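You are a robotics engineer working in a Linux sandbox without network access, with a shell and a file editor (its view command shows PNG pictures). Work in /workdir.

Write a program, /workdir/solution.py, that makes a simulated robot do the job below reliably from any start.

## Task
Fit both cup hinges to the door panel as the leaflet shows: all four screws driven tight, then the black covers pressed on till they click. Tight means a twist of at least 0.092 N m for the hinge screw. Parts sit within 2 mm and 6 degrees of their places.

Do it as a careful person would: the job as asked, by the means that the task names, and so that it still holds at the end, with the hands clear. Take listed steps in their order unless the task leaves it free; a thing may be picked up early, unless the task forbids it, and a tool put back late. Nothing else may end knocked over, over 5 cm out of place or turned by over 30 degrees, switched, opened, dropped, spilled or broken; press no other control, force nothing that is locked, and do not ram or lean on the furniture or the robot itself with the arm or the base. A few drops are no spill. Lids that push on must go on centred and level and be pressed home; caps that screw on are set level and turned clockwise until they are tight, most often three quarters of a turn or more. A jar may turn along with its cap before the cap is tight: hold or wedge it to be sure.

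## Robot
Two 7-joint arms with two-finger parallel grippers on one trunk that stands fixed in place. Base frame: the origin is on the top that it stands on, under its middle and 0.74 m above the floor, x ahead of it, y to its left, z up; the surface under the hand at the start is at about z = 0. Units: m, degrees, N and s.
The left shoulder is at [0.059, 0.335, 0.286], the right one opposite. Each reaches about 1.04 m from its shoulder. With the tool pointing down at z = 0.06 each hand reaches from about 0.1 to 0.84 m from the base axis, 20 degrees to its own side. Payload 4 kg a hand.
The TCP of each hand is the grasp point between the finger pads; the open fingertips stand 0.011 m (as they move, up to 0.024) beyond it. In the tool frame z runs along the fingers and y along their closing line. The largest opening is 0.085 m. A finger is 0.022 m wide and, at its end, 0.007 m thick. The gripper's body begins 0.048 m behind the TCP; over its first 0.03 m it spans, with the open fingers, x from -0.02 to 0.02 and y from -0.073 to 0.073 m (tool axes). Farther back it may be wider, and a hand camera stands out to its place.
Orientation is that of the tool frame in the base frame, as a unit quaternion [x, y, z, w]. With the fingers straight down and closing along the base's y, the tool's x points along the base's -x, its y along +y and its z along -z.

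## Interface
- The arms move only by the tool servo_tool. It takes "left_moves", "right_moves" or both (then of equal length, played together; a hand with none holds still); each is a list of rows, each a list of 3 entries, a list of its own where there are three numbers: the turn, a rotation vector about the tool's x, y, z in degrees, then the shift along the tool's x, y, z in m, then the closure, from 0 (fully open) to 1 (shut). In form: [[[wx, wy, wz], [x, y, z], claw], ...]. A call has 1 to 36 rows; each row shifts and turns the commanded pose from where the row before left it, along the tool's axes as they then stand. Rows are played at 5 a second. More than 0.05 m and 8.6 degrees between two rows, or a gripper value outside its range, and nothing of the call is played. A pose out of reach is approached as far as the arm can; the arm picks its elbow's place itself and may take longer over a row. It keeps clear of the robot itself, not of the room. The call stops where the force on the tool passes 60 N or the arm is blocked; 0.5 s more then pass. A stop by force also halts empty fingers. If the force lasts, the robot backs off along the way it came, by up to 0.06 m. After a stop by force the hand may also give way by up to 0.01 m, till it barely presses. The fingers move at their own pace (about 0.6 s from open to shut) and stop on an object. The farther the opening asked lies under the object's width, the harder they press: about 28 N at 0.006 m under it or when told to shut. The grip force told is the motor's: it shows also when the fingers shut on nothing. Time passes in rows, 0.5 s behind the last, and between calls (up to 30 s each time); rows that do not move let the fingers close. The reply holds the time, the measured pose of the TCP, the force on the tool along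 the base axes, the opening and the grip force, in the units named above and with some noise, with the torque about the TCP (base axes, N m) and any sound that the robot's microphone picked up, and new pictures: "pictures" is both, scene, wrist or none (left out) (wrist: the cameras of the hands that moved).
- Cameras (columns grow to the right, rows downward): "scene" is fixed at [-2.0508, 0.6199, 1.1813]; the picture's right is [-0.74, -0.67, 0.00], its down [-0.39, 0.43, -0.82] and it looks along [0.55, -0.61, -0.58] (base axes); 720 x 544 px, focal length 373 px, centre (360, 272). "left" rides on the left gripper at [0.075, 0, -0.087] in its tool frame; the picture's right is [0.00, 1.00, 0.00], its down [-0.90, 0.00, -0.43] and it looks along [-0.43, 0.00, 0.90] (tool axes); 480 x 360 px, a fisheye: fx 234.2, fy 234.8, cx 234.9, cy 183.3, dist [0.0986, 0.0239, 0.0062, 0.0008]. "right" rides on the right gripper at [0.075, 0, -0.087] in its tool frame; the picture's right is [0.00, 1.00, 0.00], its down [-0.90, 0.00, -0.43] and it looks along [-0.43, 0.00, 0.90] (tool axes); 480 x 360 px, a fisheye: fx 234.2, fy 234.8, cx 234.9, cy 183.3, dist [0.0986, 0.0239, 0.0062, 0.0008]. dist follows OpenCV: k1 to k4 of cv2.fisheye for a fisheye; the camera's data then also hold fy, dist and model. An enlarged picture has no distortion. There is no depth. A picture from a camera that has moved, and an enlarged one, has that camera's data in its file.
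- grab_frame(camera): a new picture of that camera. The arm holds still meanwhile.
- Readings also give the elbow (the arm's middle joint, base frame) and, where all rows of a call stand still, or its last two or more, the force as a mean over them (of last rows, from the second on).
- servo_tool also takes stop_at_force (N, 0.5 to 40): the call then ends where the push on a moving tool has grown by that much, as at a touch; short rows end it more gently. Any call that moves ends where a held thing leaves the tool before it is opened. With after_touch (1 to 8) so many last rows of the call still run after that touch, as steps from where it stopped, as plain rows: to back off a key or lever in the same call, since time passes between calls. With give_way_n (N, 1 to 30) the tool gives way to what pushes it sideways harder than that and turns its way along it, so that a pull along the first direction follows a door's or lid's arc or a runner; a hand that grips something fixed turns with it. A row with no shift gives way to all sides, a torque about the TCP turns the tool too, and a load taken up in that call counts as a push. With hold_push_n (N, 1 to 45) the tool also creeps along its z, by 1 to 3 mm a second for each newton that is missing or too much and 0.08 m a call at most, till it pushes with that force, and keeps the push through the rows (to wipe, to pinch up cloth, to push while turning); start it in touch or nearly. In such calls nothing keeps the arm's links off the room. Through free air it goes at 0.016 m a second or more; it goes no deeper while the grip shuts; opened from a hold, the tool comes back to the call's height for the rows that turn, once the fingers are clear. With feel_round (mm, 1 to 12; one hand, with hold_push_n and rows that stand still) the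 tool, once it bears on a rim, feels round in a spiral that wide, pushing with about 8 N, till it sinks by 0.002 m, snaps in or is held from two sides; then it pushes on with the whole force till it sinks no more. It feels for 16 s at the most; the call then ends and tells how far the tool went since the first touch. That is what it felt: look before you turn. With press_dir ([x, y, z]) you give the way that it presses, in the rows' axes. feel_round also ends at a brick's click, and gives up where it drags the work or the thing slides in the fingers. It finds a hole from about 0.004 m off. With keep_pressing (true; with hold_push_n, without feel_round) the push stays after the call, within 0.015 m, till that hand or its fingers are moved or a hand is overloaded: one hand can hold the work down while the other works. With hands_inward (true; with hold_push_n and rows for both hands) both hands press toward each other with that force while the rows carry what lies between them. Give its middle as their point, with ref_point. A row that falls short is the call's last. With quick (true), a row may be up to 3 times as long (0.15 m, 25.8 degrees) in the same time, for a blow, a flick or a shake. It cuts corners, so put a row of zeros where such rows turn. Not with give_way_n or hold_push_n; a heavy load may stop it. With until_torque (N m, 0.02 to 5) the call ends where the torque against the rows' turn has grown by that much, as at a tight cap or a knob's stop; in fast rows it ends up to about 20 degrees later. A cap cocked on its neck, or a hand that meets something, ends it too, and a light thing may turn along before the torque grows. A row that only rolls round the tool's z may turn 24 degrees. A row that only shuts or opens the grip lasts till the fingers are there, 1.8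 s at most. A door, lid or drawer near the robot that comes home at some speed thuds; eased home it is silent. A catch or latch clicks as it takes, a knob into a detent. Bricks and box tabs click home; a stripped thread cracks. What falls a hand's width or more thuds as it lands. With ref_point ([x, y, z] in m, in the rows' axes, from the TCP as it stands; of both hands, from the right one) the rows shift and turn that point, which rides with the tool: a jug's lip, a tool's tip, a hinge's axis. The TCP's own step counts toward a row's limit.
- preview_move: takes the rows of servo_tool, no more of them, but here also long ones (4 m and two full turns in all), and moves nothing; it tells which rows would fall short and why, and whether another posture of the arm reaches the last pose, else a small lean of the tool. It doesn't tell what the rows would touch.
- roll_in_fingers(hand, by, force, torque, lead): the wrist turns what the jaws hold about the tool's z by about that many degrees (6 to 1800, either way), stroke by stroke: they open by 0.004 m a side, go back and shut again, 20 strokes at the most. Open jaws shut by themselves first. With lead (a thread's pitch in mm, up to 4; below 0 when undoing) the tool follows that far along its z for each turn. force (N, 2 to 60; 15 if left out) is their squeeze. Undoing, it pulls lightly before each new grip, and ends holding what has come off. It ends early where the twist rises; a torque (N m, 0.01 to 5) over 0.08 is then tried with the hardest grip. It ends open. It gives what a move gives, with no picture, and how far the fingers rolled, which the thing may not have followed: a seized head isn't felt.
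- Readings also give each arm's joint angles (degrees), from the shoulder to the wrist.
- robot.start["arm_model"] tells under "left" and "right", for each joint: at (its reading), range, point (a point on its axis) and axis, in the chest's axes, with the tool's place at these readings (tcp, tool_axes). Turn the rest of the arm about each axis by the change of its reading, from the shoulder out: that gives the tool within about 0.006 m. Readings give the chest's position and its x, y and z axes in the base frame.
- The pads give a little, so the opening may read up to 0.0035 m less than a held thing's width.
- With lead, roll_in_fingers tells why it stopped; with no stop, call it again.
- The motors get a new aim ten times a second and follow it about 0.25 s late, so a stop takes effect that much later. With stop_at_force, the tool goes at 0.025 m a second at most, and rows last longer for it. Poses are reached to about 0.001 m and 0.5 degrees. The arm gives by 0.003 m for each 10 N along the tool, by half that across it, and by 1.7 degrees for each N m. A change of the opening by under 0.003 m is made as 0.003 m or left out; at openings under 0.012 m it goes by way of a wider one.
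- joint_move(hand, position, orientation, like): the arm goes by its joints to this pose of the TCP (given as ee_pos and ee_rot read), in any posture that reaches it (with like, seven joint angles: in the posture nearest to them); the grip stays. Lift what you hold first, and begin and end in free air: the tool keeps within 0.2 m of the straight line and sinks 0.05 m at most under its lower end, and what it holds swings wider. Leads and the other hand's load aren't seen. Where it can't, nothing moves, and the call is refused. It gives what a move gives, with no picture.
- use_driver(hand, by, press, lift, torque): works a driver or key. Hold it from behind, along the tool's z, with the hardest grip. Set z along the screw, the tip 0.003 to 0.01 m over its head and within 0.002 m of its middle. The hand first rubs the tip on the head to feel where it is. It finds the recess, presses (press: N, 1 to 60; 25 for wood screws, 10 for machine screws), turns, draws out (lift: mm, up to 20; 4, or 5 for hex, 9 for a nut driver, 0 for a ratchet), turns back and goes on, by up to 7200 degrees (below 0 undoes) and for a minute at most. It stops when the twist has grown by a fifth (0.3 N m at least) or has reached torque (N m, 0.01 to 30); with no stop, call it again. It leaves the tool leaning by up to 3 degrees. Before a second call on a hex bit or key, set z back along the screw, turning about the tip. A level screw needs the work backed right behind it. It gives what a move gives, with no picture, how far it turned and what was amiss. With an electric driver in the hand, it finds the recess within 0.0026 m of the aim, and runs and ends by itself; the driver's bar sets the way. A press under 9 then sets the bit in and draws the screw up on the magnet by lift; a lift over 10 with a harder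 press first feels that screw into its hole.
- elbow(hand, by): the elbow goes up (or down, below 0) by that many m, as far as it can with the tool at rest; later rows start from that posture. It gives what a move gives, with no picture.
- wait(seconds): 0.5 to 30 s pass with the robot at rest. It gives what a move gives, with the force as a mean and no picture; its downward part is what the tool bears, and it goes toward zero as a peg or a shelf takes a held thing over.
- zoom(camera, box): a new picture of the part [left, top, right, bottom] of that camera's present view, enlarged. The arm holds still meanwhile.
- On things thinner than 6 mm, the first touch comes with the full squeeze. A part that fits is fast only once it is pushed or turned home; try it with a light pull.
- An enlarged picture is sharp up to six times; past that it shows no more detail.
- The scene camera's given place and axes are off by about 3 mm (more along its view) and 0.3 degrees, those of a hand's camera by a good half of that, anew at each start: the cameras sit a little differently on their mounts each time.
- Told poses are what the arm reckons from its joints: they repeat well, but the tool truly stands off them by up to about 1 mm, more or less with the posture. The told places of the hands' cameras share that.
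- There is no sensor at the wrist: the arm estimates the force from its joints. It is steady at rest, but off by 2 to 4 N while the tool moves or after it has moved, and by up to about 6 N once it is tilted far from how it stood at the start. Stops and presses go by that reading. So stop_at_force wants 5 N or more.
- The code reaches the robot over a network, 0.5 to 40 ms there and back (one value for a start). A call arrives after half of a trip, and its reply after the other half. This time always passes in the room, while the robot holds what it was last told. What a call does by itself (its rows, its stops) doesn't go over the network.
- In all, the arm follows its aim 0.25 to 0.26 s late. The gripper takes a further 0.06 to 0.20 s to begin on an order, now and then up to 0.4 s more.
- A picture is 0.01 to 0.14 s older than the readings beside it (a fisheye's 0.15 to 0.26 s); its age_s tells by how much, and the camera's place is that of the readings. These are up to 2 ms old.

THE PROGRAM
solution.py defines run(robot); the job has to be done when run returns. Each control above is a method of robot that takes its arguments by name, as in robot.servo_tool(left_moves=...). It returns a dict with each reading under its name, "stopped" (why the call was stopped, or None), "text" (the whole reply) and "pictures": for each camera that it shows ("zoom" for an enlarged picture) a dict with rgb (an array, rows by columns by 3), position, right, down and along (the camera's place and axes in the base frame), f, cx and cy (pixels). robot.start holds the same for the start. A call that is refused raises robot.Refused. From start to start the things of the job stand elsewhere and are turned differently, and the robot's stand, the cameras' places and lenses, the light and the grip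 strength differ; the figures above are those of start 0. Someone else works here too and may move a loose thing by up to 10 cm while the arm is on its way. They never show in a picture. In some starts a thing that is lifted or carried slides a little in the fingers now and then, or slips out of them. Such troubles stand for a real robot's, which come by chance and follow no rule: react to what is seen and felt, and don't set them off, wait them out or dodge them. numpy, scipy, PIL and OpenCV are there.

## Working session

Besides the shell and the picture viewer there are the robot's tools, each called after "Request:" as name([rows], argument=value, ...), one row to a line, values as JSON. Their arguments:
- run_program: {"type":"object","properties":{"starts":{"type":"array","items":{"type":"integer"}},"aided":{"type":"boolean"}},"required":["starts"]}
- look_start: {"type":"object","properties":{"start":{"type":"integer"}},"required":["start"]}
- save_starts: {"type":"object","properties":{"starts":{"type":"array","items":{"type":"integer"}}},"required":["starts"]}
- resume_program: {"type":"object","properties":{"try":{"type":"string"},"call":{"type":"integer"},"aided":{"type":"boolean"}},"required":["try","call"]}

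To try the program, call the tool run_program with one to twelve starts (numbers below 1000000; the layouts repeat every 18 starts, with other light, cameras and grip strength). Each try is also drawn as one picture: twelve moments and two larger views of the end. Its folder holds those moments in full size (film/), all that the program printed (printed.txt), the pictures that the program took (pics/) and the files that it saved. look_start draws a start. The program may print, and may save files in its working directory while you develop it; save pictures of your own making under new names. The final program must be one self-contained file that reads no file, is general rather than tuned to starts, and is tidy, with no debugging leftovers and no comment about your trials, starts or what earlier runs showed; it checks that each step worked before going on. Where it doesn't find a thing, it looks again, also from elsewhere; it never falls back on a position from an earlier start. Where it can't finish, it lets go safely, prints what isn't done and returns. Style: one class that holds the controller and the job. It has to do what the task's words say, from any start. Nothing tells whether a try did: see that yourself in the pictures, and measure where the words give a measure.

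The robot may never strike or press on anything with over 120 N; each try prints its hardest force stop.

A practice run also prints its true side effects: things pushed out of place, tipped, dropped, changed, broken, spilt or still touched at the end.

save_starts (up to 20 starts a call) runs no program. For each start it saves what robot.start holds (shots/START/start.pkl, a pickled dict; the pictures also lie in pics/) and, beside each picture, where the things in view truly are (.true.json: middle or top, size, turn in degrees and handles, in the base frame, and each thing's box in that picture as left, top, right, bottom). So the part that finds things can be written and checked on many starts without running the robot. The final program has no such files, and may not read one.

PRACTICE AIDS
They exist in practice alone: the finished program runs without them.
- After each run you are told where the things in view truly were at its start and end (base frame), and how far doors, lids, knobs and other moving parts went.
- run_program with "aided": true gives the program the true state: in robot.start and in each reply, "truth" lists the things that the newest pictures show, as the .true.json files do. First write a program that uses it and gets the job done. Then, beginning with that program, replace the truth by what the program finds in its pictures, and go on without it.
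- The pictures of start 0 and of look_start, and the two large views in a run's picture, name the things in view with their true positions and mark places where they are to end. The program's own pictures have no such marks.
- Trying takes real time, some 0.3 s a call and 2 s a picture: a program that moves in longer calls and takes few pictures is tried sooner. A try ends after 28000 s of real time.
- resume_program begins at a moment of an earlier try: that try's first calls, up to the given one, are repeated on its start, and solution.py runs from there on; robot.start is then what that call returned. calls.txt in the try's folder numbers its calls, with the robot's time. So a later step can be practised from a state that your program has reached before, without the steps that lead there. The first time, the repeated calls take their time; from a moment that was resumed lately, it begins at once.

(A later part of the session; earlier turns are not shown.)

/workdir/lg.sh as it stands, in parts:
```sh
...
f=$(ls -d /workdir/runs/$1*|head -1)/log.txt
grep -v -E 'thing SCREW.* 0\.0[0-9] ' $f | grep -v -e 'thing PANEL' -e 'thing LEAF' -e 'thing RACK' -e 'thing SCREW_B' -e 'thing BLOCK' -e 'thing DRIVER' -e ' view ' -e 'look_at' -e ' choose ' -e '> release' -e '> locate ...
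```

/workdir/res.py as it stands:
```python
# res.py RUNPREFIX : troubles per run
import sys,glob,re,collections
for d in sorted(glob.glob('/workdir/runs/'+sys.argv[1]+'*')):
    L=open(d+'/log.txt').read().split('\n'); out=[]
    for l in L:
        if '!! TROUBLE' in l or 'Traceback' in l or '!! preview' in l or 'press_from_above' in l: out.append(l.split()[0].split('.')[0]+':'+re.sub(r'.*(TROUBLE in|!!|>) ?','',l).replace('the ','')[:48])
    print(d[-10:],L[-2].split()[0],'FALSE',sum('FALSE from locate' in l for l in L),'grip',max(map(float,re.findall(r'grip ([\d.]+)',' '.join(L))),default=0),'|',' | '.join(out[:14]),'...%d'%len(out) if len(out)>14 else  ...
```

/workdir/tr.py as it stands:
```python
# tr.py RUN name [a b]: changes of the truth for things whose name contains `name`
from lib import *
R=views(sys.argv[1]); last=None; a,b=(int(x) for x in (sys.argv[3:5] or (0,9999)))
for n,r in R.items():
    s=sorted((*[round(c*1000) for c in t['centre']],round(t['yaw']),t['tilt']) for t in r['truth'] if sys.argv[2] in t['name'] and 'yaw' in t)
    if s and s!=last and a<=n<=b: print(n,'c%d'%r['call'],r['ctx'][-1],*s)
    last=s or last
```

Request:
run_program(starts=[73,74,75,76,77,78,79,80,82,84,85,87], aided=true)

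```text
start 73: the program ran to its end; ended at 1840 s after 881 calls; force stops 14, the hardest at 60 N; side effects: none; picture: runs/033_start73/film.png
truly, at the start (base frame, m): laminated door panel middle [0.401, 0.049, 0.009], turned -91.0 degrees; cup hinge middle [0.108, 0.019, 0.038], turned -170.0 degrees; cup hinge middle [0.194, -0.11, 0.038], turned -120.0 degrees; hinge screw middle [0.171, 0.201, 0.004], turned -62.0 degrees; hinge screw middle [0.289, -0.13, 0.003], turned 123.0 degrees; hinge screw middle [0.268, 0.178, 0.003], turned -166.0 degrees; hinge screw middle [0.248, -0.134, 0.003], turned -145.0 degrees; hinge cover middle [0.375, -0.2, 0.005], turned 109.0 degrees; hinge cover middle [0.425, -0.199, 0.005], turned 88.0 degrees; plywood drawer bottom middle [0.472, -0.37, 0.084], turned -90.0 degrees; long divider middle [0.439, -0.37, 0.032], turned -90.0 degrees; long divider middle [0.403, -0.37, 0.032], turned -90.0 degrees; short divider middle [0.367, -0.37, 0.032], turned -90.0 degrees; divider rack middle [0.385, -0.37, 0.013], turned -90.0 degrees; short divider middle [0.331, -0.37, 0.032], turned -90.0 degrees; door hinges leaflet middle [0.616, 0.047, 0.133], turned -90.0 degrees
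truly, at the end (base frame, m): laminated door panel middle [0.403, 0.047, 0.009], turned -91.0 degrees; cup hinge middle [0.484, 0.13, 0.044], turned -91.0 degrees; cup hinge middle [0.478, -0.039, 0.044], turned -91.0 degrees; hinge cover middle [0.375, -0.2, 0.005], turned 109.0 degrees; hinge cover middle [0.425, -0.199, 0.005], turned 88.0 degrees; oak drawer front middle [0.239, -0.615, 0.031], turned -90.0 degrees; left drawer side middle [0.381, -0.78, 0.031], turned -92.0 degrees; short divider middle [0.295, -0.37, 0.032], turned -90.0 degrees; short divider middle [0.331, -0.37, 0.032], turned -90.0 degrees; short divider middle [0.367, -0.37, 0.032], turned -90.0 degrees; plywood drawer bottom middle [0.472, -0.37, 0.084], turned -90.0 degrees; electric cross screwdriver middle [0.434, 0.284, 0.159], turned 0.0 degrees; long divider middle [0.403, -0.37, 0.032], turned -90.0 degrees; cross screwdriver middle [0.35, 0.363, 0.015], turned 0.0 degrees; divider rack middle [0.385, -0.37, 0.013], turned -90.0 degrees; long divider middle [0.439, -0.37, 0.032], turned -90.0 degrees
truly, parts that move: way bar (green end pushed in: it drives in; red: o slides from -5 (shut) to 5 (open) mm: 5 at the start, 5 to 5 on the way, 5 at the end; electric cross screwdriver shaft turns from 0 (shut) to 360 (open) degrees: -0 at the start, -33660.5 to -0 on the way, -33660.5 at the end
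Trying to set the left screw of the right hinge: the screw did not go in.
Trying to set the left screw of the right hinge: the screw did not go in.
Trying to set the left screw of the left hinge: the screw did not go in.
Trying to tighten the left screw of the right hinge: the screw was not driven home.
Trying to tighten the left screw of the right hinge: the screw was not driven home.
Trying to tighten the left screw of the right hinge: the screw was not driven home.
Trying to tighten the left screw of the right hinge: the screw was not driven home.
Trying to tighten the left screw of the right hinge: the screw was not driven home.
Trying to tighten the left screw of the right hinge: the screw was not driven home.
Trying to tighten the left screw of the right hinge: the screw was not driven home.
Trying to tighten the left screw of the right hinge: the screw was not driven home.
Trying to put the load aside: the driver did not go in.
Trying to tighten the left screw of the right hinge: the screw was not driven home.
Trying to tighten the left screw of the right hinge: the screw was not driven home.
Trying to tighten the left screw of the right hinge: the screw was not driven home.
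Trying to tighten the left screw of the right hinge: the screw was not driven home.
Trying to tighten the left screw of the right hinge: the screw was not driven home.
Trying to tighten the left screw of the right hinge: the screw was not driven home.
Trying to tighten the left screw of the right hinge: the screw was not driven home.
Trying to tighten the left screw of the right hinge: the screw was not driven home.
Not done: tighten the left screw of the right hinge.
Not done: tighten the right screw of the left hinge.
Not done: tighten the left screw of the left hinge.
Not done: press the cover on the right hinge.
Not done: press the cover on the left hinge.
sim 1839.7 real 2312 calls [881, 215]

start 74: the program ran to its end; ended at 1276 s after 753 calls; force stops 0; side effects: none; picture: runs/033_start74/film.png
truly, at the start (base frame, m): laminated door panel middle [0.349, 0.068, 0.009], turned -89.0 degrees; cup hinge middle [0.419, -0.21, 0.038], turned -72.0 degrees; cup hinge middle [0.49, -0.057, 0.038], turned -88.0 degrees; hinge screw middle [0.122, -0.051, 0.003], turned 157.0 degrees; hinge screw middle [0.1, -0.017, 0.003], turned -173.0 degrees; hinge screw middle [0.143, -0.182, 0.003], turned -69.0 degrees; hinge screw middle [0.168, -0.076, 0.003], turned 155.0 degrees; hinge cover middle [0.273, -0.167, 0.005], turned 10.0 degrees; hinge cover middle [0.124, 0.087, 0.005], turned -120.0 degrees; electric cross screwdriver middle [0.43, 0.282, 0.159], turned 0.0 degrees; way bar (green end pushed in: it drives in; red: o middle [0.43, 0.277, 0.108], slid to 0.005 (shut -0.005, open 0.005); electric cross screwdriver shaft middle [0.43, 0.283, 0.055], turned to -0.0 degrees (shut 0.0, open 360.0); tool block middle [0.43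, 0.283, 0.035], turned 0.0 degrees; door hinges leaflet middle [0.629, 0.065, 0.133], turned -90.0 degrees; cross screwdriver middle [0.35, 0.363, 0.015], turned 0.0 degrees; plywood drawer bottom middle [0.472, -0.37, 0.084], turned -90.0 degrees
truly, at the end (base frame, m): laminated door panel middle [0.347, 0.066, 0.009], turned -90.0 degrees; cup hinge middle [0.425, -0.018, 0.044], turned -90.0 degrees; cup hinge middle [0.425, 0.151, 0.044], turned -89.0 degrees; hinge screw middle [0.415, 0.174, 0.015], turned -170.0 degrees; hinge screw middle [0.415, 0.129, 0.015], turned 162.0 degrees; hinge cover middle [0.416, -0.018, 0.023], turned -90.0 degrees; hinge cover middle [0.415, 0.151, 0.023], turned -89.0 degrees; oak drawer front middle [0.239, -0.615, 0.031], turned -90.0 degrees; left drawer side middle [0.381, -0.78, 0.031], turned -92.0 degrees; short divider middle [0.295, -0.37, 0.032], turned -90.0 degrees; short divider middle [0.331, -0.37, 0.032], turned -90.0 degrees; short divider middle [0.367, -0.37, 0.032], turned -90.0 degrees; plywood drawer bottom middle [0.472, -0.37, 0.084], turned -90.0 degrees; electric cross screwdriver middle [0.43, 0.281, 0.159], turned 0.0 degrees; long divider middle [0.403, -0.37, 0.032], turned -90.0 degrees; cross screwdriver middle [0.35, 0.363, 0.015], turned 0.0 degrees
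truly, parts that move: way bar (green end pushed in: it drives in; red: o slides from -5 (shut) to 5 (open) mm: 5 at the start, 5 to 5 on the way, 5 at the end; electric cross screwdriver shaft turns from 0 (shut) to 360 (open) degrees: -0 at the start, -7499 to -0 on the way, -7499 at the end
Trying to set the right screw of the left hinge: the screw slipped out of the fingers.
Trying to set the right screw of the left hinge: the screw did not go in.
Trying to set the right screw of the left hinge: the screw did not go in.
Trying to set the left screw of the left hinge: no way to bring the screw was found.
Trying to set the left screw of the left hinge: no way to bring the screw was found.
Trying to set the left screw of the left hinge: no way to bring the screw was found.
Trying to set the left screw of the left hinge: no way to bring the screw was found.
Trying to set the left screw of the left hinge: the screw did not go in.
Trying to press the cover on the left hinge: the cover slipped out of the fingers.
sim 1276.5 real 1665 calls [753, 143]

start 75: the program ran to its end; ended at 1221 s after 727 calls; force stops 0; side effects: none; picture: runs/033_start75/film.png
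truly, at the start (base frame, m): laminated door panel middle [0.391, 0.069, 0.009], turned -99.0 degrees; cup hinge middle [0.209, -0.101, 0.038], turned 69.0 degrees; cup hinge middle [0.531, -0.186, 0.038], turned -11.0 degrees; hinge screw middle [0.253, -0.166, 0.003], turned 67.0 degrees; hinge screw middle [0.14, 0.162, 0.003], turned 138.0 degrees; hinge screw middle [0.131, 0.045, 0.004], turned -82.0 degrees; hinge screw middle [0.295, 0.269, 0.004], turned 50.0 degrees; hinge cover middle [0.082, 0.077, 0.005], turned -77.0 degrees; hinge cover middle [0.201, -0.223, 0.005], turned -124.0 degrees; electric cross screwdriver middle [0.43, 0.282, 0.159], turned 0.0 degrees; way bar (green end pushed in: it drives in; red: o middle [0.43, 0.277, 0.108], slid to 0.005 (shut -0.005, open 0.005); electric cross screwdriver shaft middle [0.43, 0.283, 0.055], turned to -0.0 degrees (shut 0.0, open 360.0); tool block middle [0.43, 0.283, 0.035], turned 0.0 degrees; door hinges leaflet middle [0.629, 0.065, 0.133], turned -90.0 degrees; plywood drawer bottom middle [0.472, -0.37, 0.084], turned -90.0 degrees; cross screwdriver middle [0.35, 0.363, 0.015], turned 0.0 degrees
truly, at the end (base frame, m): laminated door panel middle [0.39, 0.07, 0.009], turned -99.0 degrees; cup hinge middle [0.48, 0.142, 0.044], turned -98.0 degrees; cup hinge middle [0.454, -0.026, 0.044], turned -99.0 degrees; hinge screw middle [0.448, -0.002, 0.015], turned 150.0 degrees; hinge screw middle [0.474, 0.166, 0.015], turned 150.0 degrees; hinge screw middle [0.467, 0.121, 0.015], turned 123.0 degrees; hinge cover middle [0.445, -0.024, 0.023], turned 81.0 degrees; hinge cover middle [0.471, 0.144, 0.023], turned -99.0 degrees; oak drawer front middle [0.239, -0.615, 0.031], turned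 -90.0 degrees; left drawer side middle [0.381, -0.78, 0.031], turned -92.0 degrees; short divider middle [0.295, -0.37, 0.032], turned -90.0 degrees; short divider middle [0.331, -0.37, 0.032], turned -90.0 degrees; short divider middle [0.367, -0.37, 0.032], turned -90.0 degrees; plywood drawer bottom middle [0.472, -0.37, 0.084], turned -90.0 degrees; long divider middle [0.403, -0.37, 0.032], turned -90.0 degrees; cross screwdriver middle [0.35, 0.363, 0.015], turned 0.0 degrees
truly, parts that move: way bar (green end pushed in: it drives in; red: o slides from -5 (shut) to 5 (open) mm: 5 at the start, 5 to 5 on the way, 5 at the end; electric cross screwdriver shaft turns from 0 (shut) to 360 (open) degrees: -0 at the start, -7543.7 to -0 on the way, -7543.7 at the end
Trying to fit the right hinge: the hinge does not sit true in its cup.
Trying to set the right screw of the left hinge: the screw did not go in.
sim 1220.7 real 1594 calls [727, 127]

start 76: the program ran to its end; ended at 917 s after 543 calls; force stops 0; side effects: none; picture: runs/033_start76/film.png
truly, at the start (base frame, m): laminated door panel middle [0.341, 0.177, 0.009], turned -88.0 degrees; cup hinge middle [0.085, -0.13, 0.038], turned -148.0 degrees; cup hinge middle [0.203, -0.132, 0.038], turned 159.0 degrees; hinge screw middle [0.445, -0.011, 0.003], turned 73.0 degrees; hinge screw middle [0.168, 0.036, 0.003], turned 176.0 degrees; hinge screw middle [0.116, 0.084, 0.004], turned -178.0 degrees; hinge screw middle [0.209, -0.082, 0.003], turned -155.0 degrees; hinge cover middle [0.302, -0.064, 0.005], turned 174.0 degrees; hinge cover middle [0.342, -0.128, 0.005], turned 19.0 degrees; electric cross screwdriver middle [0.43, 0.382, 0.159], turned 0.0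 degrees; way bar (green end pushed in: it drives in; red: o middle [0.43, 0.377, 0.108], slid to 0.005 (shut -0.005, open 0.005); door hinges leaflet middle [0.581, 0.108, 0.133], turned -88.0 degrees; electric cross screwdriver shaft middle [0.43, 0.383, 0.055], turned to -0.0 degrees (shut 0.0, open 360.0); plywood drawer bottom middle [0.472, -0.27, 0.084], turned -90.0 degrees; tool block middle [0.43, 0.383, 0.035], turned 0.0 degrees; long divider middle [0.439, -0.27, 0.032], turned -90.0 degrees
truly, at the end (base frame, m): laminated door panel middle [0.339, 0.176, 0.009], turned -88.0 degrees; cup hinge middle [0.419, 0.093, 0.044], turned -88.0 degrees; cup hinge middle [0.414, 0.263, 0.044], turned -88.0 degrees; hinge screw middle [0.405, 0.24, 0.015], turned 40.0 degrees; hinge screw middle [0.404, 0.285, 0.015], turned 159.0 degrees; hinge cover middle [0.409, 0.092, 0.023], turned 92.0 degrees; hinge cover middle [0.405, 0.262, 0.023], turned -88.0 degrees; oak drawer front middle [0.239, -0.515, 0.031], turned -90.0 degrees; left drawer side middle [0.381, -0.68, 0.031], turned -92.0 degrees; electric cross screwdriver middle [0.432, 0.382, 0.159], turned 0.0 degrees; cross screwdriver middle [0.35, 0.463, 0.015], turned 0.0 degrees; tool block middle [0.429, 0.383, 0.035], turned 0.0 degrees
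truly, parts that move: way bar (green end pushed in: it drives in; red: o slides from -5 (shut) to 5 (open) mm: 5 at the start, 5 to 5 on the way, 5 at the end; electric cross screwdriver shaft turns from 0 (shut) to 360 (open) degrees: -0 at the start, -7627 to -0 on the way, -7627 at the end
sim 916.8 real 1341 calls [543, 119]

start 77: the program ran to its end; ended at 1146 s after 689 calls; force stops 0; side effects: none; picture: runs/033_start77/film.png
truly, at the start (base frame, m): laminated door panel middle [0.359, 0.565, 0.009], turned -90.0 degrees; cup hinge middle [0.357, 0.361, 0.038], turned 47.0 degrees; cup hinge middle [0.468, 0.302, 0.038], turned -101.0 degrees; hinge screw middle [0.145, 0.502, 0.003], turned 146.0 degrees; hinge screw middle [0.294, 0.363, 0.004], turned 149.0 degrees; hinge screw middle [0.16, 0.461, 0.003], turned 79.0 degrees; hinge cover middle [0.253, 0.287, 0.005], turned -95.0 degrees; hinge cover middle [0.228, 0.362, 0.005], turned 0.0 degrees; plywood drawer bottom middle [0.472, 0.13, 0.084], turned -90.0 degrees; electric cross screwdriver middle [0.43, 0.782, 0.159], turned 0.0 degrees; short divider middle [0.367, 0.13, 0.032], turned -90.0 degrees; short divider middle [0.331, 0.13, 0.032], turned -90.0 degrees; long divider middle [0.403, 0.13, 0.032], turned -90.0 degrees; door hinges leaflet middle [0.618, 0.606, 0.133], turned -90.0 degrees; long divider middle [0.439, 0.13, 0.032], turned -90.0 degrees; short divider middle [0.295, 0.13, 0.032], turned -90.0 degrees
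truly, at the end (base frame, m): laminated door panel middle [0.357, 0.563, 0.009], turned -91.0 degrees; cup hinge middle [0.436, 0.648, 0.044], turned -91.0 degrees; cup hinge middle [0.433, 0.477, 0.044], turned -90.0 degrees; hinge screw middle [0.426, 0.67, 0.015], turned 126.0 degrees; hinge screw middle [0.426, 0.625, 0.015], turned 97.0 degrees; hinge screw middle [0.424, 0.5, 0.015], turned 69.0 degrees; hinge screw middle [0.424, 0.455, 0.015], turned -112.0 degrees; hinge cover middle [0.424, 0.477, 0.023], turned 90.0 degrees; hinge cover middle [0.426, 0.648, 0.023], turned 89.0 degrees; electric cross screwdriver middle [0.429, 0.782, 0.159], turned 0.0 degrees; way bar (green end pushed in: it drives in; red: o middle [0.43, 0.777, 0.108], slid to 0.005 (shut -0.005, open 0.005); screw block middle [0.195, 0.565, 0.008], turned -90.0 degrees; electric cross screwdriver shaft middle [0.431, 0.782, 0.055], turned to -7596.5 degrees (shut 0.0, open 360.0); tool block middle [0.431, 0.782, 0.035], turned 0.0 degrees; cross screwdriver middle [0.35, 0.863, 0.015], turned 0.0 degrees; door hinges leaflet middle [0.618, 0.606, 0.133], turned -90.0 degrees
truly, parts that move: way bar (green end pushed in: it drives in; red: o slides from -5 (shut) to 5 (open) mm: 5 at the start, 5 to 5 on the way, 5 at the end; electric cross screwdriver shaft turns from 0 (shut) to 360 (open) degrees: -0 at the start, -7596.5 to -0 on the way, -7596.5 at the end
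sim 1146.1 real 1550 calls [689, 127]

start 78: the program ran to its end; ended at 595 s after 302 calls; force stops 0; side effects: none; picture: runs/033_start78/film.png
truly, at the start (base frame, m): laminated door panel middle [0.355, 0.065, 0.009], turned -86.0 degrees; cup hinge middle [0.53, -0.207, 0.038], turned 61.0 degrees; cup hinge middle [0.427, -0.214, 0.038], turned -16.0 degrees; hinge screw middle [0.121, -0.012, 0.003], turned -81.0 degrees; hinge screw middle [0.11, 0.125, 0.003], turned 150.0 degrees; hinge screw middle [0.257, -0.143, 0.004], turned -20.0 degrees; hinge screw middle [0.371, -0.123, 0.003], turned 90.0 degrees; hinge cover middle [0.131, -0.156, 0.005], turned 28.0 degrees; hinge cover middle [0.34, -0.204, 0.005], turned 50.0 degrees; electric cross screwdriver middle [0.43, 0.282, 0.159], turned 0.0 degrees; way bar (green end pushed in: it drives in; red: o middle [0.43, 0.277, 0.108], slid to 0.005 (shut -0.005, open 0.005); plywood drawer bottom middle [0.472, -0.37, 0.084], turned -90.0 degrees; electric cross screwdriver shaft middle [0.43, 0.283, 0.055], turned to -0.0 degrees (shut 0.0, open 360.0); door hinges leaflet middle [0.626, 0.071, 0.133], turned -89.0 degrees; tool block middle [0.43, 0.283, 0.035], turned 0.0 degrees; long divider middle [0.439, -0.37, 0.032], turned -90.0 degrees
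truly, at the end (base frame, m): laminated door panel middle [0.355, 0.065, 0.009], turned -86.0 degrees; cup hinge middle [0.499, -0.006, 0.026], turned -64.0 degrees; cup hinge middle [0.438, -0.014, 0.044], turned -85.0 degrees; hinge screw middle [0.121, -0.012, 0.003], turned -81.0 degrees; hinge screw middle [0.257, -0.143, 0.004], turned -20.0 degrees; hinge screw middle [0.371, -0.123, 0.003], turned 90.0 degrees; hinge cover middle [0.131, -0.156, 0.005], turned 28.0 degrees; hinge cover middle [0.34, -0.204, 0.005], turned 50.0 degrees; oak drawer front middle [0.239, -0.615, 0.031], turned -90.0 degrees; left drawer side middle [0.381, -0.78, 0.031], turned -92.0 degrees; short divider middle [0.295, -0.37, 0.032], turned -90.0 degrees; short divider middle [0.331, -0.37, 0.032], turned -90.0 degrees; short divider middle [0.367, -0.37, 0.032], turned -90.0 degrees; plywood drawer bottom middle [0.472, -0.37, 0.084], turned -90.0 degrees; long divider middle [0.403, -0.37, 0.032], turned -90.0 degrees; cross screwdriver middle [0.35, 0.363, 0.015], turned 0.0 degrees
truly, parts that move: way bar (green end pushed in: it drives in; red: o slides from -5 (shut) to 5 (open) mm: 5 at the start, 5 to 5 on the way, 5 at the end; electric cross screwdriver shaft turns from 0 (shut) to 360 (open) degrees: -0 at the start, -0 to -0 on the way, -0 at the end
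Trying to fit the right hinge: the hinge did not go in.
Trying to fit the right hinge: the hinge slipped out of the fingers.
Trying to fit the right hinge: the hinge did not go in.
Trying to fit the left hinge: no way to take the hinge was found.
Trying to fit the left hinge: no way to take the hinge was found.
Trying to fit the left hinge: no way to take the hinge was found.
Trying to fit the left hinge: no way to take the hinge was found.
Trying to fit the left hinge: no way to take the hinge was found.
Trying to fit the left hinge: no way to take the hinge was found.
Trying to fit the left hinge: no way to take the hinge was found.
Trying to fit the left hinge: no way to take the hinge was found.
Trying to fit the left hinge: no way to take the hinge was found.
Trying to fit the left hinge: no way to take the hinge was found.
Trying to fit the left hinge: no way to take the hinge was found.
Trying to fit the left hinge: no way to take the hinge was found.
Trying to fit the left hinge: no way to take the hinge was found.
Trying to fit the left hinge: no way to take the hinge was found.
Trying to fit the left hinge: no way to take the hinge was found.
Trying to fit the left hinge: no way to take the hinge was found.
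Not done: fit the left hinge.
Not done: set the right screw of the right hinge.
Not done: set the left screw of the right hinge.
Not done: set the right screw of the left hinge.
Not done: set the left screw of the left hinge.
Not done: tighten the right screw of the right hinge.
Not done: tighten the left screw of the right hinge.
Not done: tighten the right screw of the left hinge.
Not done: tighten the left screw of the left hinge.
Not done: press the cover on the right hinge.
Not done: press the cover on the left hinge.
sim 595.3 real 1277 calls [302, 139]

start 79: the program ran to its end; ended at 1303 s after 730 calls; force stops 0; side effects: none; picture: runs/033_start79/film.png
truly, at the start (base frame, m): laminated door panel middle [0.24, 0.076, 0.009], turned -89.0 degrees; cup hinge middle [0.156, -0.174, 0.038], turned -87.0 degrees; cup hinge middle [0.309, -0.145, 0.038], turned -133.0 degrees; hinge screw middle [0.233, -0.106, 0.003], turned -91.0 degrees; hinge screw middle [0.112, -0.263, 0.003], turned -157.0 degrees; hinge screw middle [0.228, -0.241, 0.003], turned -22.0 degrees; hinge cover middle [0.029, -0.098, 0.005], turned 32.0 degrees; hinge cover middle [0.378, -0.167, 0.005], turned 77.0 degrees; door hinges leaflet middle [0.529, 0.065, 0.133], turned -90.0 degrees; plywood drawer bottom middle [0.372, -0.37, 0.084], turned -90.0 degrees; dovetailed drawer leaflet middle [0.539, -0.69, 0.133], turned -90.0 degrees; long divider middle [0.339, -0.37, 0.032], turned -90.0 degrees; electric cross screwdriver middle [0.33, 0.282, 0.159], turned 0.0 degrees; long divider middle [0.303, -0.37, 0.032], turned -90.0 degrees; way bar (green end pushed in: it drives in; red: o middle [0.33, 0.277, 0.108], slid to 0.005 (shut -0.005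, open 0.005); short divider middle [0.267, -0.37, 0.032], turned -90.0 degrees
truly, at the end (base frame, m): laminated door panel middle [0.238, 0.077, 0.009], turned -89.0 degrees; cup hinge middle [0.318, -0.006, 0.044], turned -89.0 degrees; cup hinge middle [0.314, 0.164, 0.044], turned -88.0 degrees; hinge screw middle [0.305, 0.141, 0.015], turned 70.0 degrees; hinge screw middle [0.303, 0.186, 0.015], turned -49.0 degrees; hinge cover middle [0.309, -0.006, 0.023], turned -90.0 degrees; hinge cover middle [0.304, 0.163, 0.023], turned 92.0 degrees; oak drawer front middle [0.139, -0.615, 0.031], turned -90.0 degrees; left drawer side middle [0.281, -0.78, 0.031], turned -92.0 degrees; dovetailed drawer leaflet middle [0.539, -0.69, 0.133], turned -90.0 degrees; plywood drawer bottom middle [0.372, -0.37, 0.084], turned -90.0 degrees; electric cross screwdriver middle [0.33, 0.283, 0.159], turned 0.0 degrees; short divider middle [0.267, -0.37, 0.032], turned -90.0 degrees; short divider middle [0.231, -0.37, 0.032], turned -90.0 degrees; long divider middle [0.303, -0.37, 0.032], turned -90.0 degrees; short divider middle [0.195, -0.37, 0.032], turned -90.0 degrees
truly, parts that move: way bar (green end pushed in: it drives in; red: o slides from -5 (shut) to 5 (open) mm: 5 at the start, 5 to 5 on the way, 5 at the end; electric cross screwdriver shaft turns from 0 (shut) to 360 (open) degrees: -0 at the start, -7467.7 to -0 on the way, -7467.7 at the end
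Trying to set the left screw of the right hinge: no way to take the screw was found.
Trying to set the left screw of the right hinge: no way to take the screw was found.
Trying to set the right screw of the left hinge: no way to take the screw was found.
Trying to set the left screw of the left hinge: no way to take the screw was found.
Trying to set the left screw of the left hinge: no way to take the screw was found.
sim 1303.0 real 1676 calls [730, 146]

start 80: the program ran to its end; ended at 1100 s after 654 calls; force stops 0; side effects: none; picture: runs/033_start80/film.png
truly, at the start (base frame, m): laminated door panel middle [0.297, 0.123, 0.009], turned -91.0 degrees; cup hinge middle [0.199, -0.105, 0.038], turned -174.0 degrees; cup hinge middle [0.12, -0.127, 0.038], turned -3.0 degrees; hinge screw middle [0.279, -0.091, 0.003], turned -80.0 degrees; hinge screw middle [0.093, 0.104, 0.003], turned -114.0 degrees; hinge screw middle [0.182, -0.169, 0.003], turned 145.0 degrees; hinge cover middle [0.099, -0.064, 0.005], turned -17.0 degrees; hinge cover middle [0.337, -0.091, 0.005], turned 99.0 degrees; electric cross screwdriver middle [0.38, 0.332, 0.159], turned 0.0 degrees; way bar (green end pushed in: it drives in; red: o middle [0.38, 0.327, 0.108], slid to 0.005 (shut -0.005, open 0.005); electric cross screwdriver shaft middle [0.38, 0.333, 0.055], turned to -0.0 degrees (shut 0.0, open 360.0); plywood drawer bottom middle [0.422, -0.32, 0.084], turned -90.0 degrees; door hinges leaflet middle [0.579, 0.115, 0.133], turned -90.0 degrees; tool block middle [0.38, 0.333, 0.035], turned 0.0 degrees; long divider middle [0.389, -0.32, 0.032], turned -90.0 degrees; long divider middle [0.353, -0.32, 0.032], turned -90.0 degrees
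truly, at the end (base frame, m): laminated door panel middle [0.296, 0.121, 0.009], turned -91.0 degrees; cup hinge middle [0.372, 0.035, 0.044], turned -90.0 degrees; cup hinge middle [0.375, 0.205, 0.044], turned -91.0 degrees; hinge screw middle [0.365, 0.182, 0.015], turned 123.0 degrees; hinge screw middle [0.363, 0.057, 0.015], turned 130.0 degrees; hinge screw middle [0.366, 0.227, 0.015], turned 151.0 degrees; hinge screw middle [0.362, 0.012, 0.015], turned 157.0 degrees; hinge cover middle [0.363, 0.034, 0.025], turned 90.0 degrees; hinge cover middle [0.366, 0.205, 0.023], turned 89.0 degrees; oak drawer front middle [0.189, -0.565, 0.031], turned -90.0 degrees; left drawer side middle [0.331, -0.73, 0.031], turned -92.0 degrees; electric cross screwdriver middle [0.382, 0.334, 0.159], turned 0.0 degrees; cross screwdriver middle [0.3, 0.413, 0.015], turned 0.0 degrees; way bar (green end pushed in: it drives in; red: o middle [0.381, 0.329, 0.109], slid to 0.005 (shut -0.005, open 0.005); dovetailed drawer leaflet middle [0.589, -0.64, 0.133], turned -90.0 degrees; electric cross screwdriver shaft middle [0.38, 0.333, 0.055], turned to -7535.5 degrees (shut 0.0, open 360.0)
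truly, parts that move: way bar (green end pushed in: it drives in; red: o slides from -5 (shut) to 5 (open) mm: 5 at the start, 5 to 5 on the way, 5 at the end; electric cross screwdriver shaft turns from 0 (shut) to 360 (open) degrees: -0 at the start, -7535.5 to -0 on the way, -7535.5 at the end
Trying to set the right screw of the left hinge: the screw did not go in.
sim 1099.6 real 1560 calls [654, 121]

start 82: the program ran to its end; ended at 1172 s after 692 calls; force stops 0; side effects: none; picture: runs/033_start82/film.png
truly, at the start (base frame, m): laminated door panel middle [0.386, 0.063, 0.009], turned -84.0 degrees; cup hinge middle [0.4, -0.194, 0.038], turned -17.0 degrees; cup hinge middle [0.556, -0.211, 0.038], turned 119.0 degrees; hinge screw middle [0.293, -0.193, 0.003], turned -23.0 degrees; hinge screw middle [0.129, 0.133, 0.003], turned -103.0 degrees; hinge screw middle [0.203, -0.168, 0.003], turned 28.0 degrees; hinge screw middle [0.15, -0.045, 0.003], turned 135.0 degrees; hinge cover middle [0.218, -0.055, 0.005], turned -157.0 degrees; hinge cover middle [0.278, -0.18, 0.005], turned -113.0 degrees; electric cross screwdriver middle [0.43, 0.282, 0.159], turned 0.0 degrees; plywood drawer bottom middle [0.472, -0.37, 0.084], turned -90.0 degrees; way bar (green end pushed in: it drives in; red: o middle [0.43, 0.277, 0.108], slid to 0.005 (shut -0.005, open 0.005); door hinges leaflet middle [0.622, 0.091, 0.133], turned -88.0 degrees; long divider middle [0.439, -0.37, 0.032], turned -90.0 degrees; electric cross screwdriver shaft middle [0.43, 0.283, 0.055], turned to -0.0 degrees (shut 0.0, open 360.0); long divider middle [0.403, -0.37, 0.032], turned -90.0 degrees
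truly, at the end (base frame, m): laminated door panel middle [0.386, 0.062, 0.009], turned -84.0 degrees; cup hinge middle [0.472, -0.013, 0.044], turned -84.0 degrees; cup hinge middle [0.453, 0.156, 0.044], turned -83.0 degrees; hinge screw middle [0.446, 0.132, 0.015], turned 45.0 degrees; hinge screw middle [0.465, -0.037, 0.015], turned -164.0 degrees; hinge screw middle [0.441, 0.177, 0.015], turned 17.0 degrees; hinge cover middle [0.444, 0.154, 0.023], turned 97.0 degrees; hinge cover middle [0.463, -0.014, 0.023], turned 97.0 degrees; oak drawer front middle [0.239, -0.615, 0.031], turned -90.0 degrees; left drawer side middle [0.381, -0.78, 0.031], turned -92.0 degrees; short divider middle [0.295, -0.37, 0.032], turned -90.0 degrees; short divider middle [0.331, -0.37, 0.032], turned -90.0 degrees; short divider middle [0.367, -0.37, 0.032], turned -90.0 degrees; plywood drawer bottom middle [0.472, -0.37, 0.084], turned -90.0 degrees; electric cross screwdriver middle [0.431, 0.283, 0.159], turned 0.0 degrees; long divider middle [0.403, -0.37, 0.032], turned -90.0 degrees
truly, parts that move: way bar (green end pushed in: it drives in; red: o slides from -5 (shut) to 5 (open) mm: 5 at the start, 5 to 5 on the way, 5 at the end; electric cross screwdriver shaft turns from 0 (shut) to 360 (open) degrees: -0 at the start, -7708.3 to -0 on the way, -7708.3 at the end
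Trying to set the right screw of the left hinge: the fingers did not get hold of the screw.
sim 1171.7 real 1551 calls [692, 125]

start 84: the program ran to its end; ended at 1379 s after 821 calls; force stops 0; side effects: none; picture: runs/033_start84/film.png
truly, at the start (base frame, m): laminated door panel middle [0.344, 0.069, 0.009], turned -91.0 degrees; cup hinge middle [0.478, -0.229, 0.038], turned 0.0 degrees; cup hinge middle [0.316, -0.223, 0.038], turned 77.0 degrees; hinge screw middle [0.282, -0.132, 0.004], turned 156.0 degrees; hinge screw middle [0.096, 0.116, 0.003], turned 41.0 degrees; hinge screw middle [0.232, -0.233, 0.003], turned 47.0 degrees; hinge screw middle [0.162, -0.123, 0.003], turned -87.0 degrees; hinge cover middle [0.213, -0.162, 0.005], turned 88.0 degrees; hinge cover middle [0.409, -0.159, 0.005], turned 148.0 degrees; electric cross screwdriver middle [0.43, 0.282, 0.159], turned 0.0 degrees; way bar (green end pushed in: it drives in; red: o middle [0.43, 0.277, 0.108], slid to 0.005 (shut -0.005, open 0.005); plywood drawer bottom middle [0.472, -0.37, 0.084], turned -90.0 degrees; door hinges leaflet middle [0.613, 0.068, 0.133], turned -86.0 degrees; electric cross screwdriver shaft middle [0.43, 0.283, 0.055], turned to -0.0 degrees (shut 0.0, open 360.0); long divider middle [0.439, -0.37, 0.032], turned -90.0 degrees; tool block middle [0.43, 0.283, 0.035], turned 0.0 degrees
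truly, at the end (base frame, m): laminated door panel middle [0.342, 0.068, 0.009], turned -92.0 degrees; cup hinge middle [0.417, -0.019, 0.044], turned -92.0 degrees; cup hinge middle [0.422, 0.151, 0.044], turned -92.0 degrees; hinge screw middle [0.412, 0.129, 0.015], turned -146.0 degrees; hinge screw middle [0.413, 0.174, 0.015], turned 97.0 degrees; hinge cover middle [0.413, 0.151, 0.023], turned 88.0 degrees; hinge cover middle [0.408, -0.019, 0.023], turned 88.0 degrees; oak drawer front middle [0.239, -0.615, 0.031], turned -90.0 degrees; left drawer side middle [0.381, -0.78, 0.031], turned -92.0 degrees; short divider middle [0.295, -0.37, 0.032], turned -90.0 degrees; short divider middle [0.331, -0.37, 0.032], turned -90.0 degrees; short divider middle [0.367, -0.37, 0.032], turned -90.0 degrees; plywood drawer bottom middle [0.472, -0.37, 0.084], turned -90.0 degrees; electric cross screwdriver middle [0.432, 0.282, 0.159], turned 0.0 degrees; long divider middle [0.403, -0.37, 0.032], turned -90.0 degrees; cross screwdriver middle [0.35, 0.363, 0.015], turned 0.0 degrees
truly, parts that move: way bar (green end pushed in: it drives in; red: o slides from -5 (shut) to 5 (open) mm: 5 at the start, 5 to 5 on the way, 5 at the end; electric cross screwdriver shaft turns from 0 (shut) to 360 (open) degrees: -0 at the start, -7646.8 to -0 on the way, -7646.8 at the end
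Trying to fit the right hinge: the hinge did not go in.
Trying to fit the right hinge: the hinge did not go in.
Trying to fit the left hinge: the hinge slipped out of the fingers.
Trying to set the right screw of the right hinge: the screw did not go in.
Trying to set the right screw of the right hinge: the screw did not go in.
Trying to put the load aside: the screw slipped out of the fingers.
Trying to set the right screw of the left hinge: the screw slipped out of the fingers.
sim 1379.2 real 1716 calls [821, 156]

start 85: the program ran to its end; ended at 1013 s after 633 calls; force stops 0; side effects: none; picture: runs/033_start85/film.png
truly, at the start (base frame, m): laminated door panel middle [0.371, 0.142, 0.009], turned -94.0 degrees; cup hinge middle [0.189, 0.039, 0.038], turned 120.0 degrees; cup hinge middle [0.57, -0.125, 0.038], turned -34.0 degrees; hinge screw middle [0.196, -0.03, 0.003], turned 111.0 degrees; hinge screw middle [0.124, 0.057, 0.014], turned -91.0 degrees; hinge screw middle [0.216, -0.092, 0.003], turned 155.0 degrees; hinge screw middle [0.139, 0.177, 0.003], turned 175.0 degrees; hinge cover middle [0.121, 0.04, 0.005], turned -109.0 degrees; hinge cover middle [0.241, -0.167, 0.005], turned 19.0 degrees; electric cross screwdriver middle [0.43, 0.382, 0.159], turned 0.0 degrees; way bar (green end pushed in: it drives in; red: o middle [0.43, 0.377, 0.108], slid to 0.005 (shut -0.005, open 0.005); electric cross screwdriver shaft middle [0.43, 0.383, 0.055], turned to -0.0 degrees (shut 0.0, open 360.0); tool block middle [0.43, 0.383, 0.035], turned 0.0 degrees; door hinges leaflet middle [0.608, 0.186, 0.133], turned -86.0 degrees; plywood drawer bottom middle [0.472, -0.27, 0.084], turned -90.0 degrees; cross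 screwdriver middle [0.35, 0.463, 0.015], turned 0.0 degrees
truly, at the end (base frame, m): laminated door panel middle [0.371, 0.141, 0.009], turned -94.0 degrees; cup hinge middle [0.454, 0.22, 0.044], turned -93.0 degrees; cup hinge middle [0.442, 0.051, 0.044], turned -94.0 degrees; hinge screw middle [0.443, 0.198, 0.015], turned 159.0 degrees; hinge screw middle [0.446, 0.243, 0.015], turned -170.0 degrees; hinge screw middle [0.434, 0.074, 0.015], turned 125.0 degrees; hinge screw middle [0.431, 0.029, 0.015], turned 155.0 degrees; hinge cover middle [0.445, 0.221, 0.023], turned -93.0 degrees; hinge cover middle [0.433, 0.051, 0.023], turned 86.0 degrees; oak drawer front middle [0.239, -0.515, 0.031], turned -90.0 degrees; left drawer side middle [0.381, -0.68, 0.031], turned -92.0 degrees; electric cross screwdriver middle [0.427, 0.38, 0.159], turned 0.0 degrees; cross screwdriver middle [0.35, 0.463, 0.015], turned 0.0 degrees; way bar (green end pushed in: it drives in; red: o middle [0.428, 0.376, 0.108], slid to 0.005 (shut -0.005, open 0.005); electric cross screwdriver shaft middle [0.43, 0.382, 0.055], turned to -7404.3 degrees (shut 0.0, open 360.0); tool block middle [0.43, 0.382, 0.035], turned 0.0 degrees
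truly, parts that move: way bar (green end pushed in: it drives in; red: o slides from -5 (shut) to 5 (open) mm: 5 at the start, 5 to 5 on the way, 5 at the end; electric cross screwdriver shaft turns from 0 (shut) to 360 (open) degrees: -0 at the start, -7404.3 to -0 on the way, -7404.3 at the end
Trying to set the right screw of the right hinge: the screw did not go in.
sim 1013.5 real 1461 calls [633, 124]

start 87: the program ran to its end; ended at 1078 s after 641 calls; force stops 0; side effects: none; picture: runs/033_start87/film.png
truly, at the start (base frame, m): laminated door panel middle [0.335, 0.107, 0.009], turned -86.0 degrees; cup hinge middle [0.505, -0.15, 0.038], turned 161.0 degrees; cup hinge middle [0.24, -0.099, 0.038], turned 1.0 degrees; hinge screw middle [0.19, 0.337, 0.003], turned -23.0 degrees; hinge screw middle [0.187, -0.116, 0.003], turned 95.0 degrees; hinge screw middle [0.115, -0.079, 0.003], turned 162.0 degrees; hinge screw middle [0.113, -0.112, 0.003], turned 68.0 degrees; hinge cover middle [0.073, 0.068, 0.005], turned -107.0 degrees; hinge cover middle [0.141, -0.018, 0.005], turned -1.0 degrees; plywood drawer bottom middle [0.422, -0.32, 0.084], turned -90.0 degrees; electric cross screwdriver middle [0.38, 0.332, 0.159], turned 0.0 degrees; long divider middle [0.389, -0.32, 0.032], turned -90.0 degrees; door hinges leaflet middle [0.576, 0.11, 0.133], turned -89.0 degrees; long divider middle [0.353, -0.32, 0.032], turned -90.0 degrees; way bar (green end pushed in: it drives in; red: o middle [0.38, 0.327, 0.108], slid to 0.005 (shut -0.005, open 0.005); short divider middle [0.317, -0.32, 0.032], turned -90.0 degrees
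truly, at the end (base frame, m): laminated door panel middle [0.332, 0.106, 0.009], turned -86.0 degrees; cup hinge middle [0.403, 0.196, 0.044], turned -85.0 degrees; cup hinge middle [0.416, 0.027, 0.044], turned -86.0 degrees; hinge screw middle [0.395, 0.173, 0.015], turned 165.0 degrees; hinge screw middle [0.392, 0.218, 0.015], turned 133.0 degrees; hinge cover middle [0.394, 0.195, 0.023], turned -85.0 degrees; oak drawer front middle [0.189, -0.565, 0.031], turned -90.0 degrees; left drawer side middle [0.331, -0.73, 0.031], turned -92.0 degrees; electric cross screwdriver middle [0.378, 0.332, 0.159], turned 0.0 degrees; cross screwdriver middle [0.3, 0.413, 0.015], turned 0.0 degrees; dovetailed drawer leaflet middle [0.589, -0.64, 0.133], turned -90.0 degrees; plywood drawer bottom middle [0.422, -0.32, 0.084], turned -90.0 degrees; short divider middle [0.245, -0.32, 0.032], turned -90.0 degrees; short divider middle [0.281, -0.32, 0.032], turned -90.0 degrees; short divider middle [0.317, -0.32, 0.032], turned -90.0 degrees; tool block middle [0.38, 0.333, 0.035], turned 0.0 degrees
truly, parts that move: way bar (green end pushed in: it drives in; red: o slides from -5 (shut) to 5 (open) mm: 5 at the start, 5 to 5 on the way, 5 at the end; electric cross screwdriver shaft turns from 0 (shut) to 360 (open) degrees: -0 at the start, -7754.2 to -0 on the way, -7754.2 at the end
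sim 1078.2 real 1486 calls [641, 119]
```

```bash
cd /workdir
grep -n -E 'press|snap|pop|fit_cover|feel True' runs/033_start80/log.txt | awk -F: '$1>0' | tail -32 | sed 's/\* servo_tool stop: *//; s/turned None//; s/ T \[.*//' | cut -c1-150; python tr.py 033_start80 cover | tail -8
```

```text
96: 122.5 c78      feel True (381.6 36.8 57.9|-1 -20) F [-1.3, 0.0, 4.1] load (373.1 36.7 7.5|-1.1 -0.0 -0.0)
133: 178.6 c106     feel True (385.7 206.6 62.6|90 0) F [0.2, 1.3, 1.2] load (376.0 206.8 7.6|-0.5 0.1 -0.1)
202: 288.8 c172     feel True (350.0 15.8 50.6|-1 -17) F [-2.1, 0.8, 3.3] load (364.3 14.9 31.8|-0.7 -0.0 -0.3)
273: 396.7 c247     feel True (350.0 60.0 50.6|-0 -17) F [-2.4, 2.6, 2.1] load (363.9 59.0 32.3|-0.3 0.2 -0.2)
345: 503.5 c318     feel True (351.5 183.8 54.2|-0 -17) F [-0.6, 0.3, 2.6] load (365.9 184.2 34.8|-0.2 0.1 0.1)
365: 529.8 c341     feel True (351.6 183.0 50.8|-0 -17) F [-0.6, 0.6, 1.7] load (366.1 183.2 31.5|-0.3 -0.1 -0.0)
446: 661.7 c416     feel True (354.6 221.6 50.9|28 -17) F [-2.0, 1.7, 2.4] load (367.3 228.6 31.9|28.0 0.2 0.3)
630: 919.9 c538  > fit_cover l the right hinge
650: 954.9 c557     feel True (287.4 29.6 43.9|180 0) F [-0.2, 0.8, 0.7] load (287.1 29.5 17.7|89.7 0.1 -0.1)
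677:1000.6 c584     feel True (362.5 34.8 39.3|-0 0) F [0.8, 1.0, 0.0] load (362.8 34.9 19.4|179.7 -0.3 -0.1)
680:1004.0 c587  >> press l
693:1018.5 c600     heard: snap  (363.4 34.2 35.5|-0 -0) F [-5.2, 7.5, 35.6]
696:1021.9 c602     heard: pop  (363.5 34.3 36.5|-0 -0) F [0.3, 0.7, -1.0]
697:1026.9 c604  > fit_cover l the left hinge
724:1072.4 c638     feel True (366.2 204.6 39.6|-0 -1) F [1.3, 1.2, -0.1] load (365.7 204.4 20.1|-0.5 0.2 -0.2)
727:1075.8 c641  >> press l
733:1082.5 c647     heard: snap  (366.6 204.9 37.5|-1 -1) F [-1.3, 1.8, 18.5]
1 c7 calibrate (99, -64, 5, -17, 0) (337, -91, 5, 99, 0)
114 c565 locate (287, 30, 23, 0, 0) (337, -91, 5, 99, 0)
115 c576 locate_load (337, -91, 5, 99, 0) (352, 34, 98, 90, 1)
118 c610 locate (337, -91, 5, 99, 0) (363, 34, 25, 90, 0)
119 c620 locate_load (352, 204, 99, 90, 1) (363, 34, 25, 90, 0)
```

```bash
cd /workdir && sed -n 668,697p runs/033_start80/log.txt | sed 's/\* servo_tool stop: *//; s/turned None//; s/heard: None//; s/ from (.*//' | cut -c1-150; echo; for d in runs/033* runs/032*; do awk -v d=${d: -2} '/feel True/{t=$0} /heard: snap/{match(t,/load \([^|]*/); a=substr(t,RSTART+6,RLENGTH-6); split(a,A," "); match(t,/True \([^|]*/); b=substr(t,RSTART+6,RLENGTH-6); split(b,B," "); match($0,/None \([^|]*/); c=substr($0,RSTART+6,RLENGTH-6); split(c,C," "); match($0,/F \[[^]]*/); print d,"touch",A[3],"sank",B[3]-C[3],substr($0,RSTART,RLENGTH)} /heard: pop/{print d,"POP"}' $d/log.txt; done
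```

```text
 989.2 c576  >> locate_panel l
 989.2 c577     view 116 [('panel', 297, 122, 9, -91.0, 0), ('hinge', 373, 35, 44, -90.0, 0), ('hinge', 376, 205, 44, -91.0, 0), ('screw', 366, 183, 1
 989.2 c578     view 117 [('panel', 297, 122, 9, -91.0, 0), ('hinge', 373, 35, 44, -90.0, 0), ('hinge', 376, 205, 44, -91.0, 0), ('screw', 366, 183, 1
 989.2 c578     fit v117 best_guess joined (297.1 120.8 0.0|-1.0 0.0 0.0) 0.50 from 
 989.2 c578     fit v117 refine joined (296.9 121.0 0.3|-1.0 0.0 0.0) 0.49
 989.2 c578     fit v117 refine joined (295.8 120.1 0.3|-0.2 0.0 0.0) 0.42
 995.5 c581     feel False (362.8 34.9 42.3|-0 -0) F [0.5, 0.7, 0.8] load (363.4 35.0 22.4|179.7 0.3 -0.0)
 996.7 c582     hover True (362.9 34.8 42.2|-0 0) F [0.4, 0.8, -0.1] load (363.2 34.9 22.3|179.7 -0.3 -0.1)
 999.5 c583     stopped in row 11 (left hand): the force on the tool changed by as much as was asked; the    (363.3 34.6 39.0|-0 0) F [1.5, 0.5, -0.4]
1000.6 c584     feel True (362.5 34.8 39.3|-0 0) F [0.8, 1.0, 0.0] load (362.8 34.9 19.4|179.7 -0.3 -0.1)
1002.8 c586     feel False (362.5 34.8 39.2|-0 0) F [0.2, 0.6, -1.0] load (362.9 34.8 19.3|179.7 0.0 0.3)
1004.0 c587     hover True (362.4 34.7 39.1|-0 0) F [0.1, 0.4, -1.3] load (362.8 35.0 19.2|179.7 -0.0 -0.5)
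1004.0 c587  >> press l
1005.1 c588       (362.9 34.4 38.9|-0 0) F [-0.1, 1.3, 1.7] T [-0.08, 0.09, -0.16] open 0.066
1006.2 c589       (362.9 34.4 38.8|-0 0) F [-0.9, 2.2, 6.2] T [-0.02, 0.13, -0.15] open 0.066
1007.3 c590       (362.9 34.3 38.8|-0 0) F [-1.3, 2.7, 8.5] T [0.01, 0.14, -0.14] open 0.066
1008.4 c591       (362.9 34.2 38.7|-0 0) F [-2.0, 3.6, 13.1] T [0.1, 0.2, -0.14] open 0.066
1009.5 c592       (362.9 34.2 38.7|-0 0) F [-2.4, 4.1, 15.4] T [0.16, 0.21, -0.14] open 0.066
1010.7 c593       (363.0 34.1 38.6|-0 0) F [-2.6, 4.5, 17.7] T [0.21, 0.26, -0.14] open 0.066
1011.8 c594       (363.0 34.0 38.5|-0 0) F [-3.3, 5.3, 22.2] T [0.3, 0.28, -0.14] open 0.066
1012.9 c595       (363.0 34.0 38.5|-0 0) F [-3.5, 5.8, 24.6] T [0.34, 0.3, -0.15] open 0.066
1014.0 c596       (363.0 33.9 38.3|-0 0) F [-4.2, 6.7, 28.6] T [0.39, 0.25, -0.13] open 0.066
1015.2 c597       (363.0 33.8 38.0|-0 -0) F [-4.4, 7.1, 30.6] T [0.38, 0.26, -0.09] open 0.066
1016.3 c598       (363.0 33.8 37.8|-0 -0) F [-3.6, 6.4, 32.2] T [0.22, 0.24, -0.07] open 0.066
1017.4 c599       (363.4 34.2 35.5|-0 -0) F [-4.4, 7.1, 32.5] T [0.15, 0.19, -0.09] open 0.066
1018.5 c600     heard: snap  (363.4 34.2 35.5|-0 -0) F [-5.2, 7.5, 35.6] T [0.01, 0.21, -0.06] open 0.066
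1019.7 c601       (363.4 34.2 35.5|-0 -0) F [-1.1, 2.2, 10.3] T [-0.05, 0.01, -0.11] open 0.066
1019.7 c601  >> release l
1021.9 c602     heard: pop  (363.5 34.3 36.5|-0 -0) F [0.3, 0.7, -1.0] T [-0.06, 0.02, -0.08] open 0.0853
1026.9 c604  > fit_cover l the left hinge

74 touch 19.4 sank 1.9 F [-3.8, 4.1, 24.4
74 touch 20.2 sank 1.9 F [-4.5, -8.5, 23.7
75 touch 19.1 sank 1.3 F [-5.4, -5.2, 21.2
75 touch 20.3 sank 2.1 F [-4.7, 0.3, 22.5
76 touch 20.3 sank 2.1 F [1.2, 6.1, 17.0
76 touch 20.4 sank 1.5 F [-1.4, 4.8, 19.7
77 touch 19.1 sank 1.3 F [-5.8, -2.0, 20.1
77 touch 19.0 sank 1.3 F [-3.3, -3.2, 20.9
79 touch 19.7 sank 1.6 F [-2.6, -5.1, 20.3
79 touch 19.0 sank 1.3 F [-1.1, -7.9, 22.4
80 touch 19.4 sank 3.8 F [-5.2, 7.5, 35.6
80 POP
80 touch 20.1 sank 2.1 F [-1.3, 1.8, 18.5
82 touch 19.7 sank 2.6 F [-2.3, 6.5, 21.5
82 touch 18.7 sank 1.2 F [-4.7, 4.5, 18.6
84 touch 19.7 sank 1.7 F [0.2, 6.5, 17.3
84 touch 20.0 sank 2.1 F [-3.8, 7.1, 20.6
85 touch 18.9 sank 1.4 F [-6.3, 5.5, 23.0
85 touch 19.7 sank 1.4 F [-7.5, -7.2, 24.0
87 touch 20.2 sank 1.8 F [-1.6, 2.4, 22.3
87 touch 21.1 sank 1.4 F [-1.9, -6.9, 22.5
72 touch 20.3 sank 2 F [-2.8, -4.4, 22.7
72 touch  sank 2.1 F [-4.3, 2.2, 25.7
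72 POP
72 touch 19.9 sank 1.7 F [-4.2, 4.2, 25.4
```

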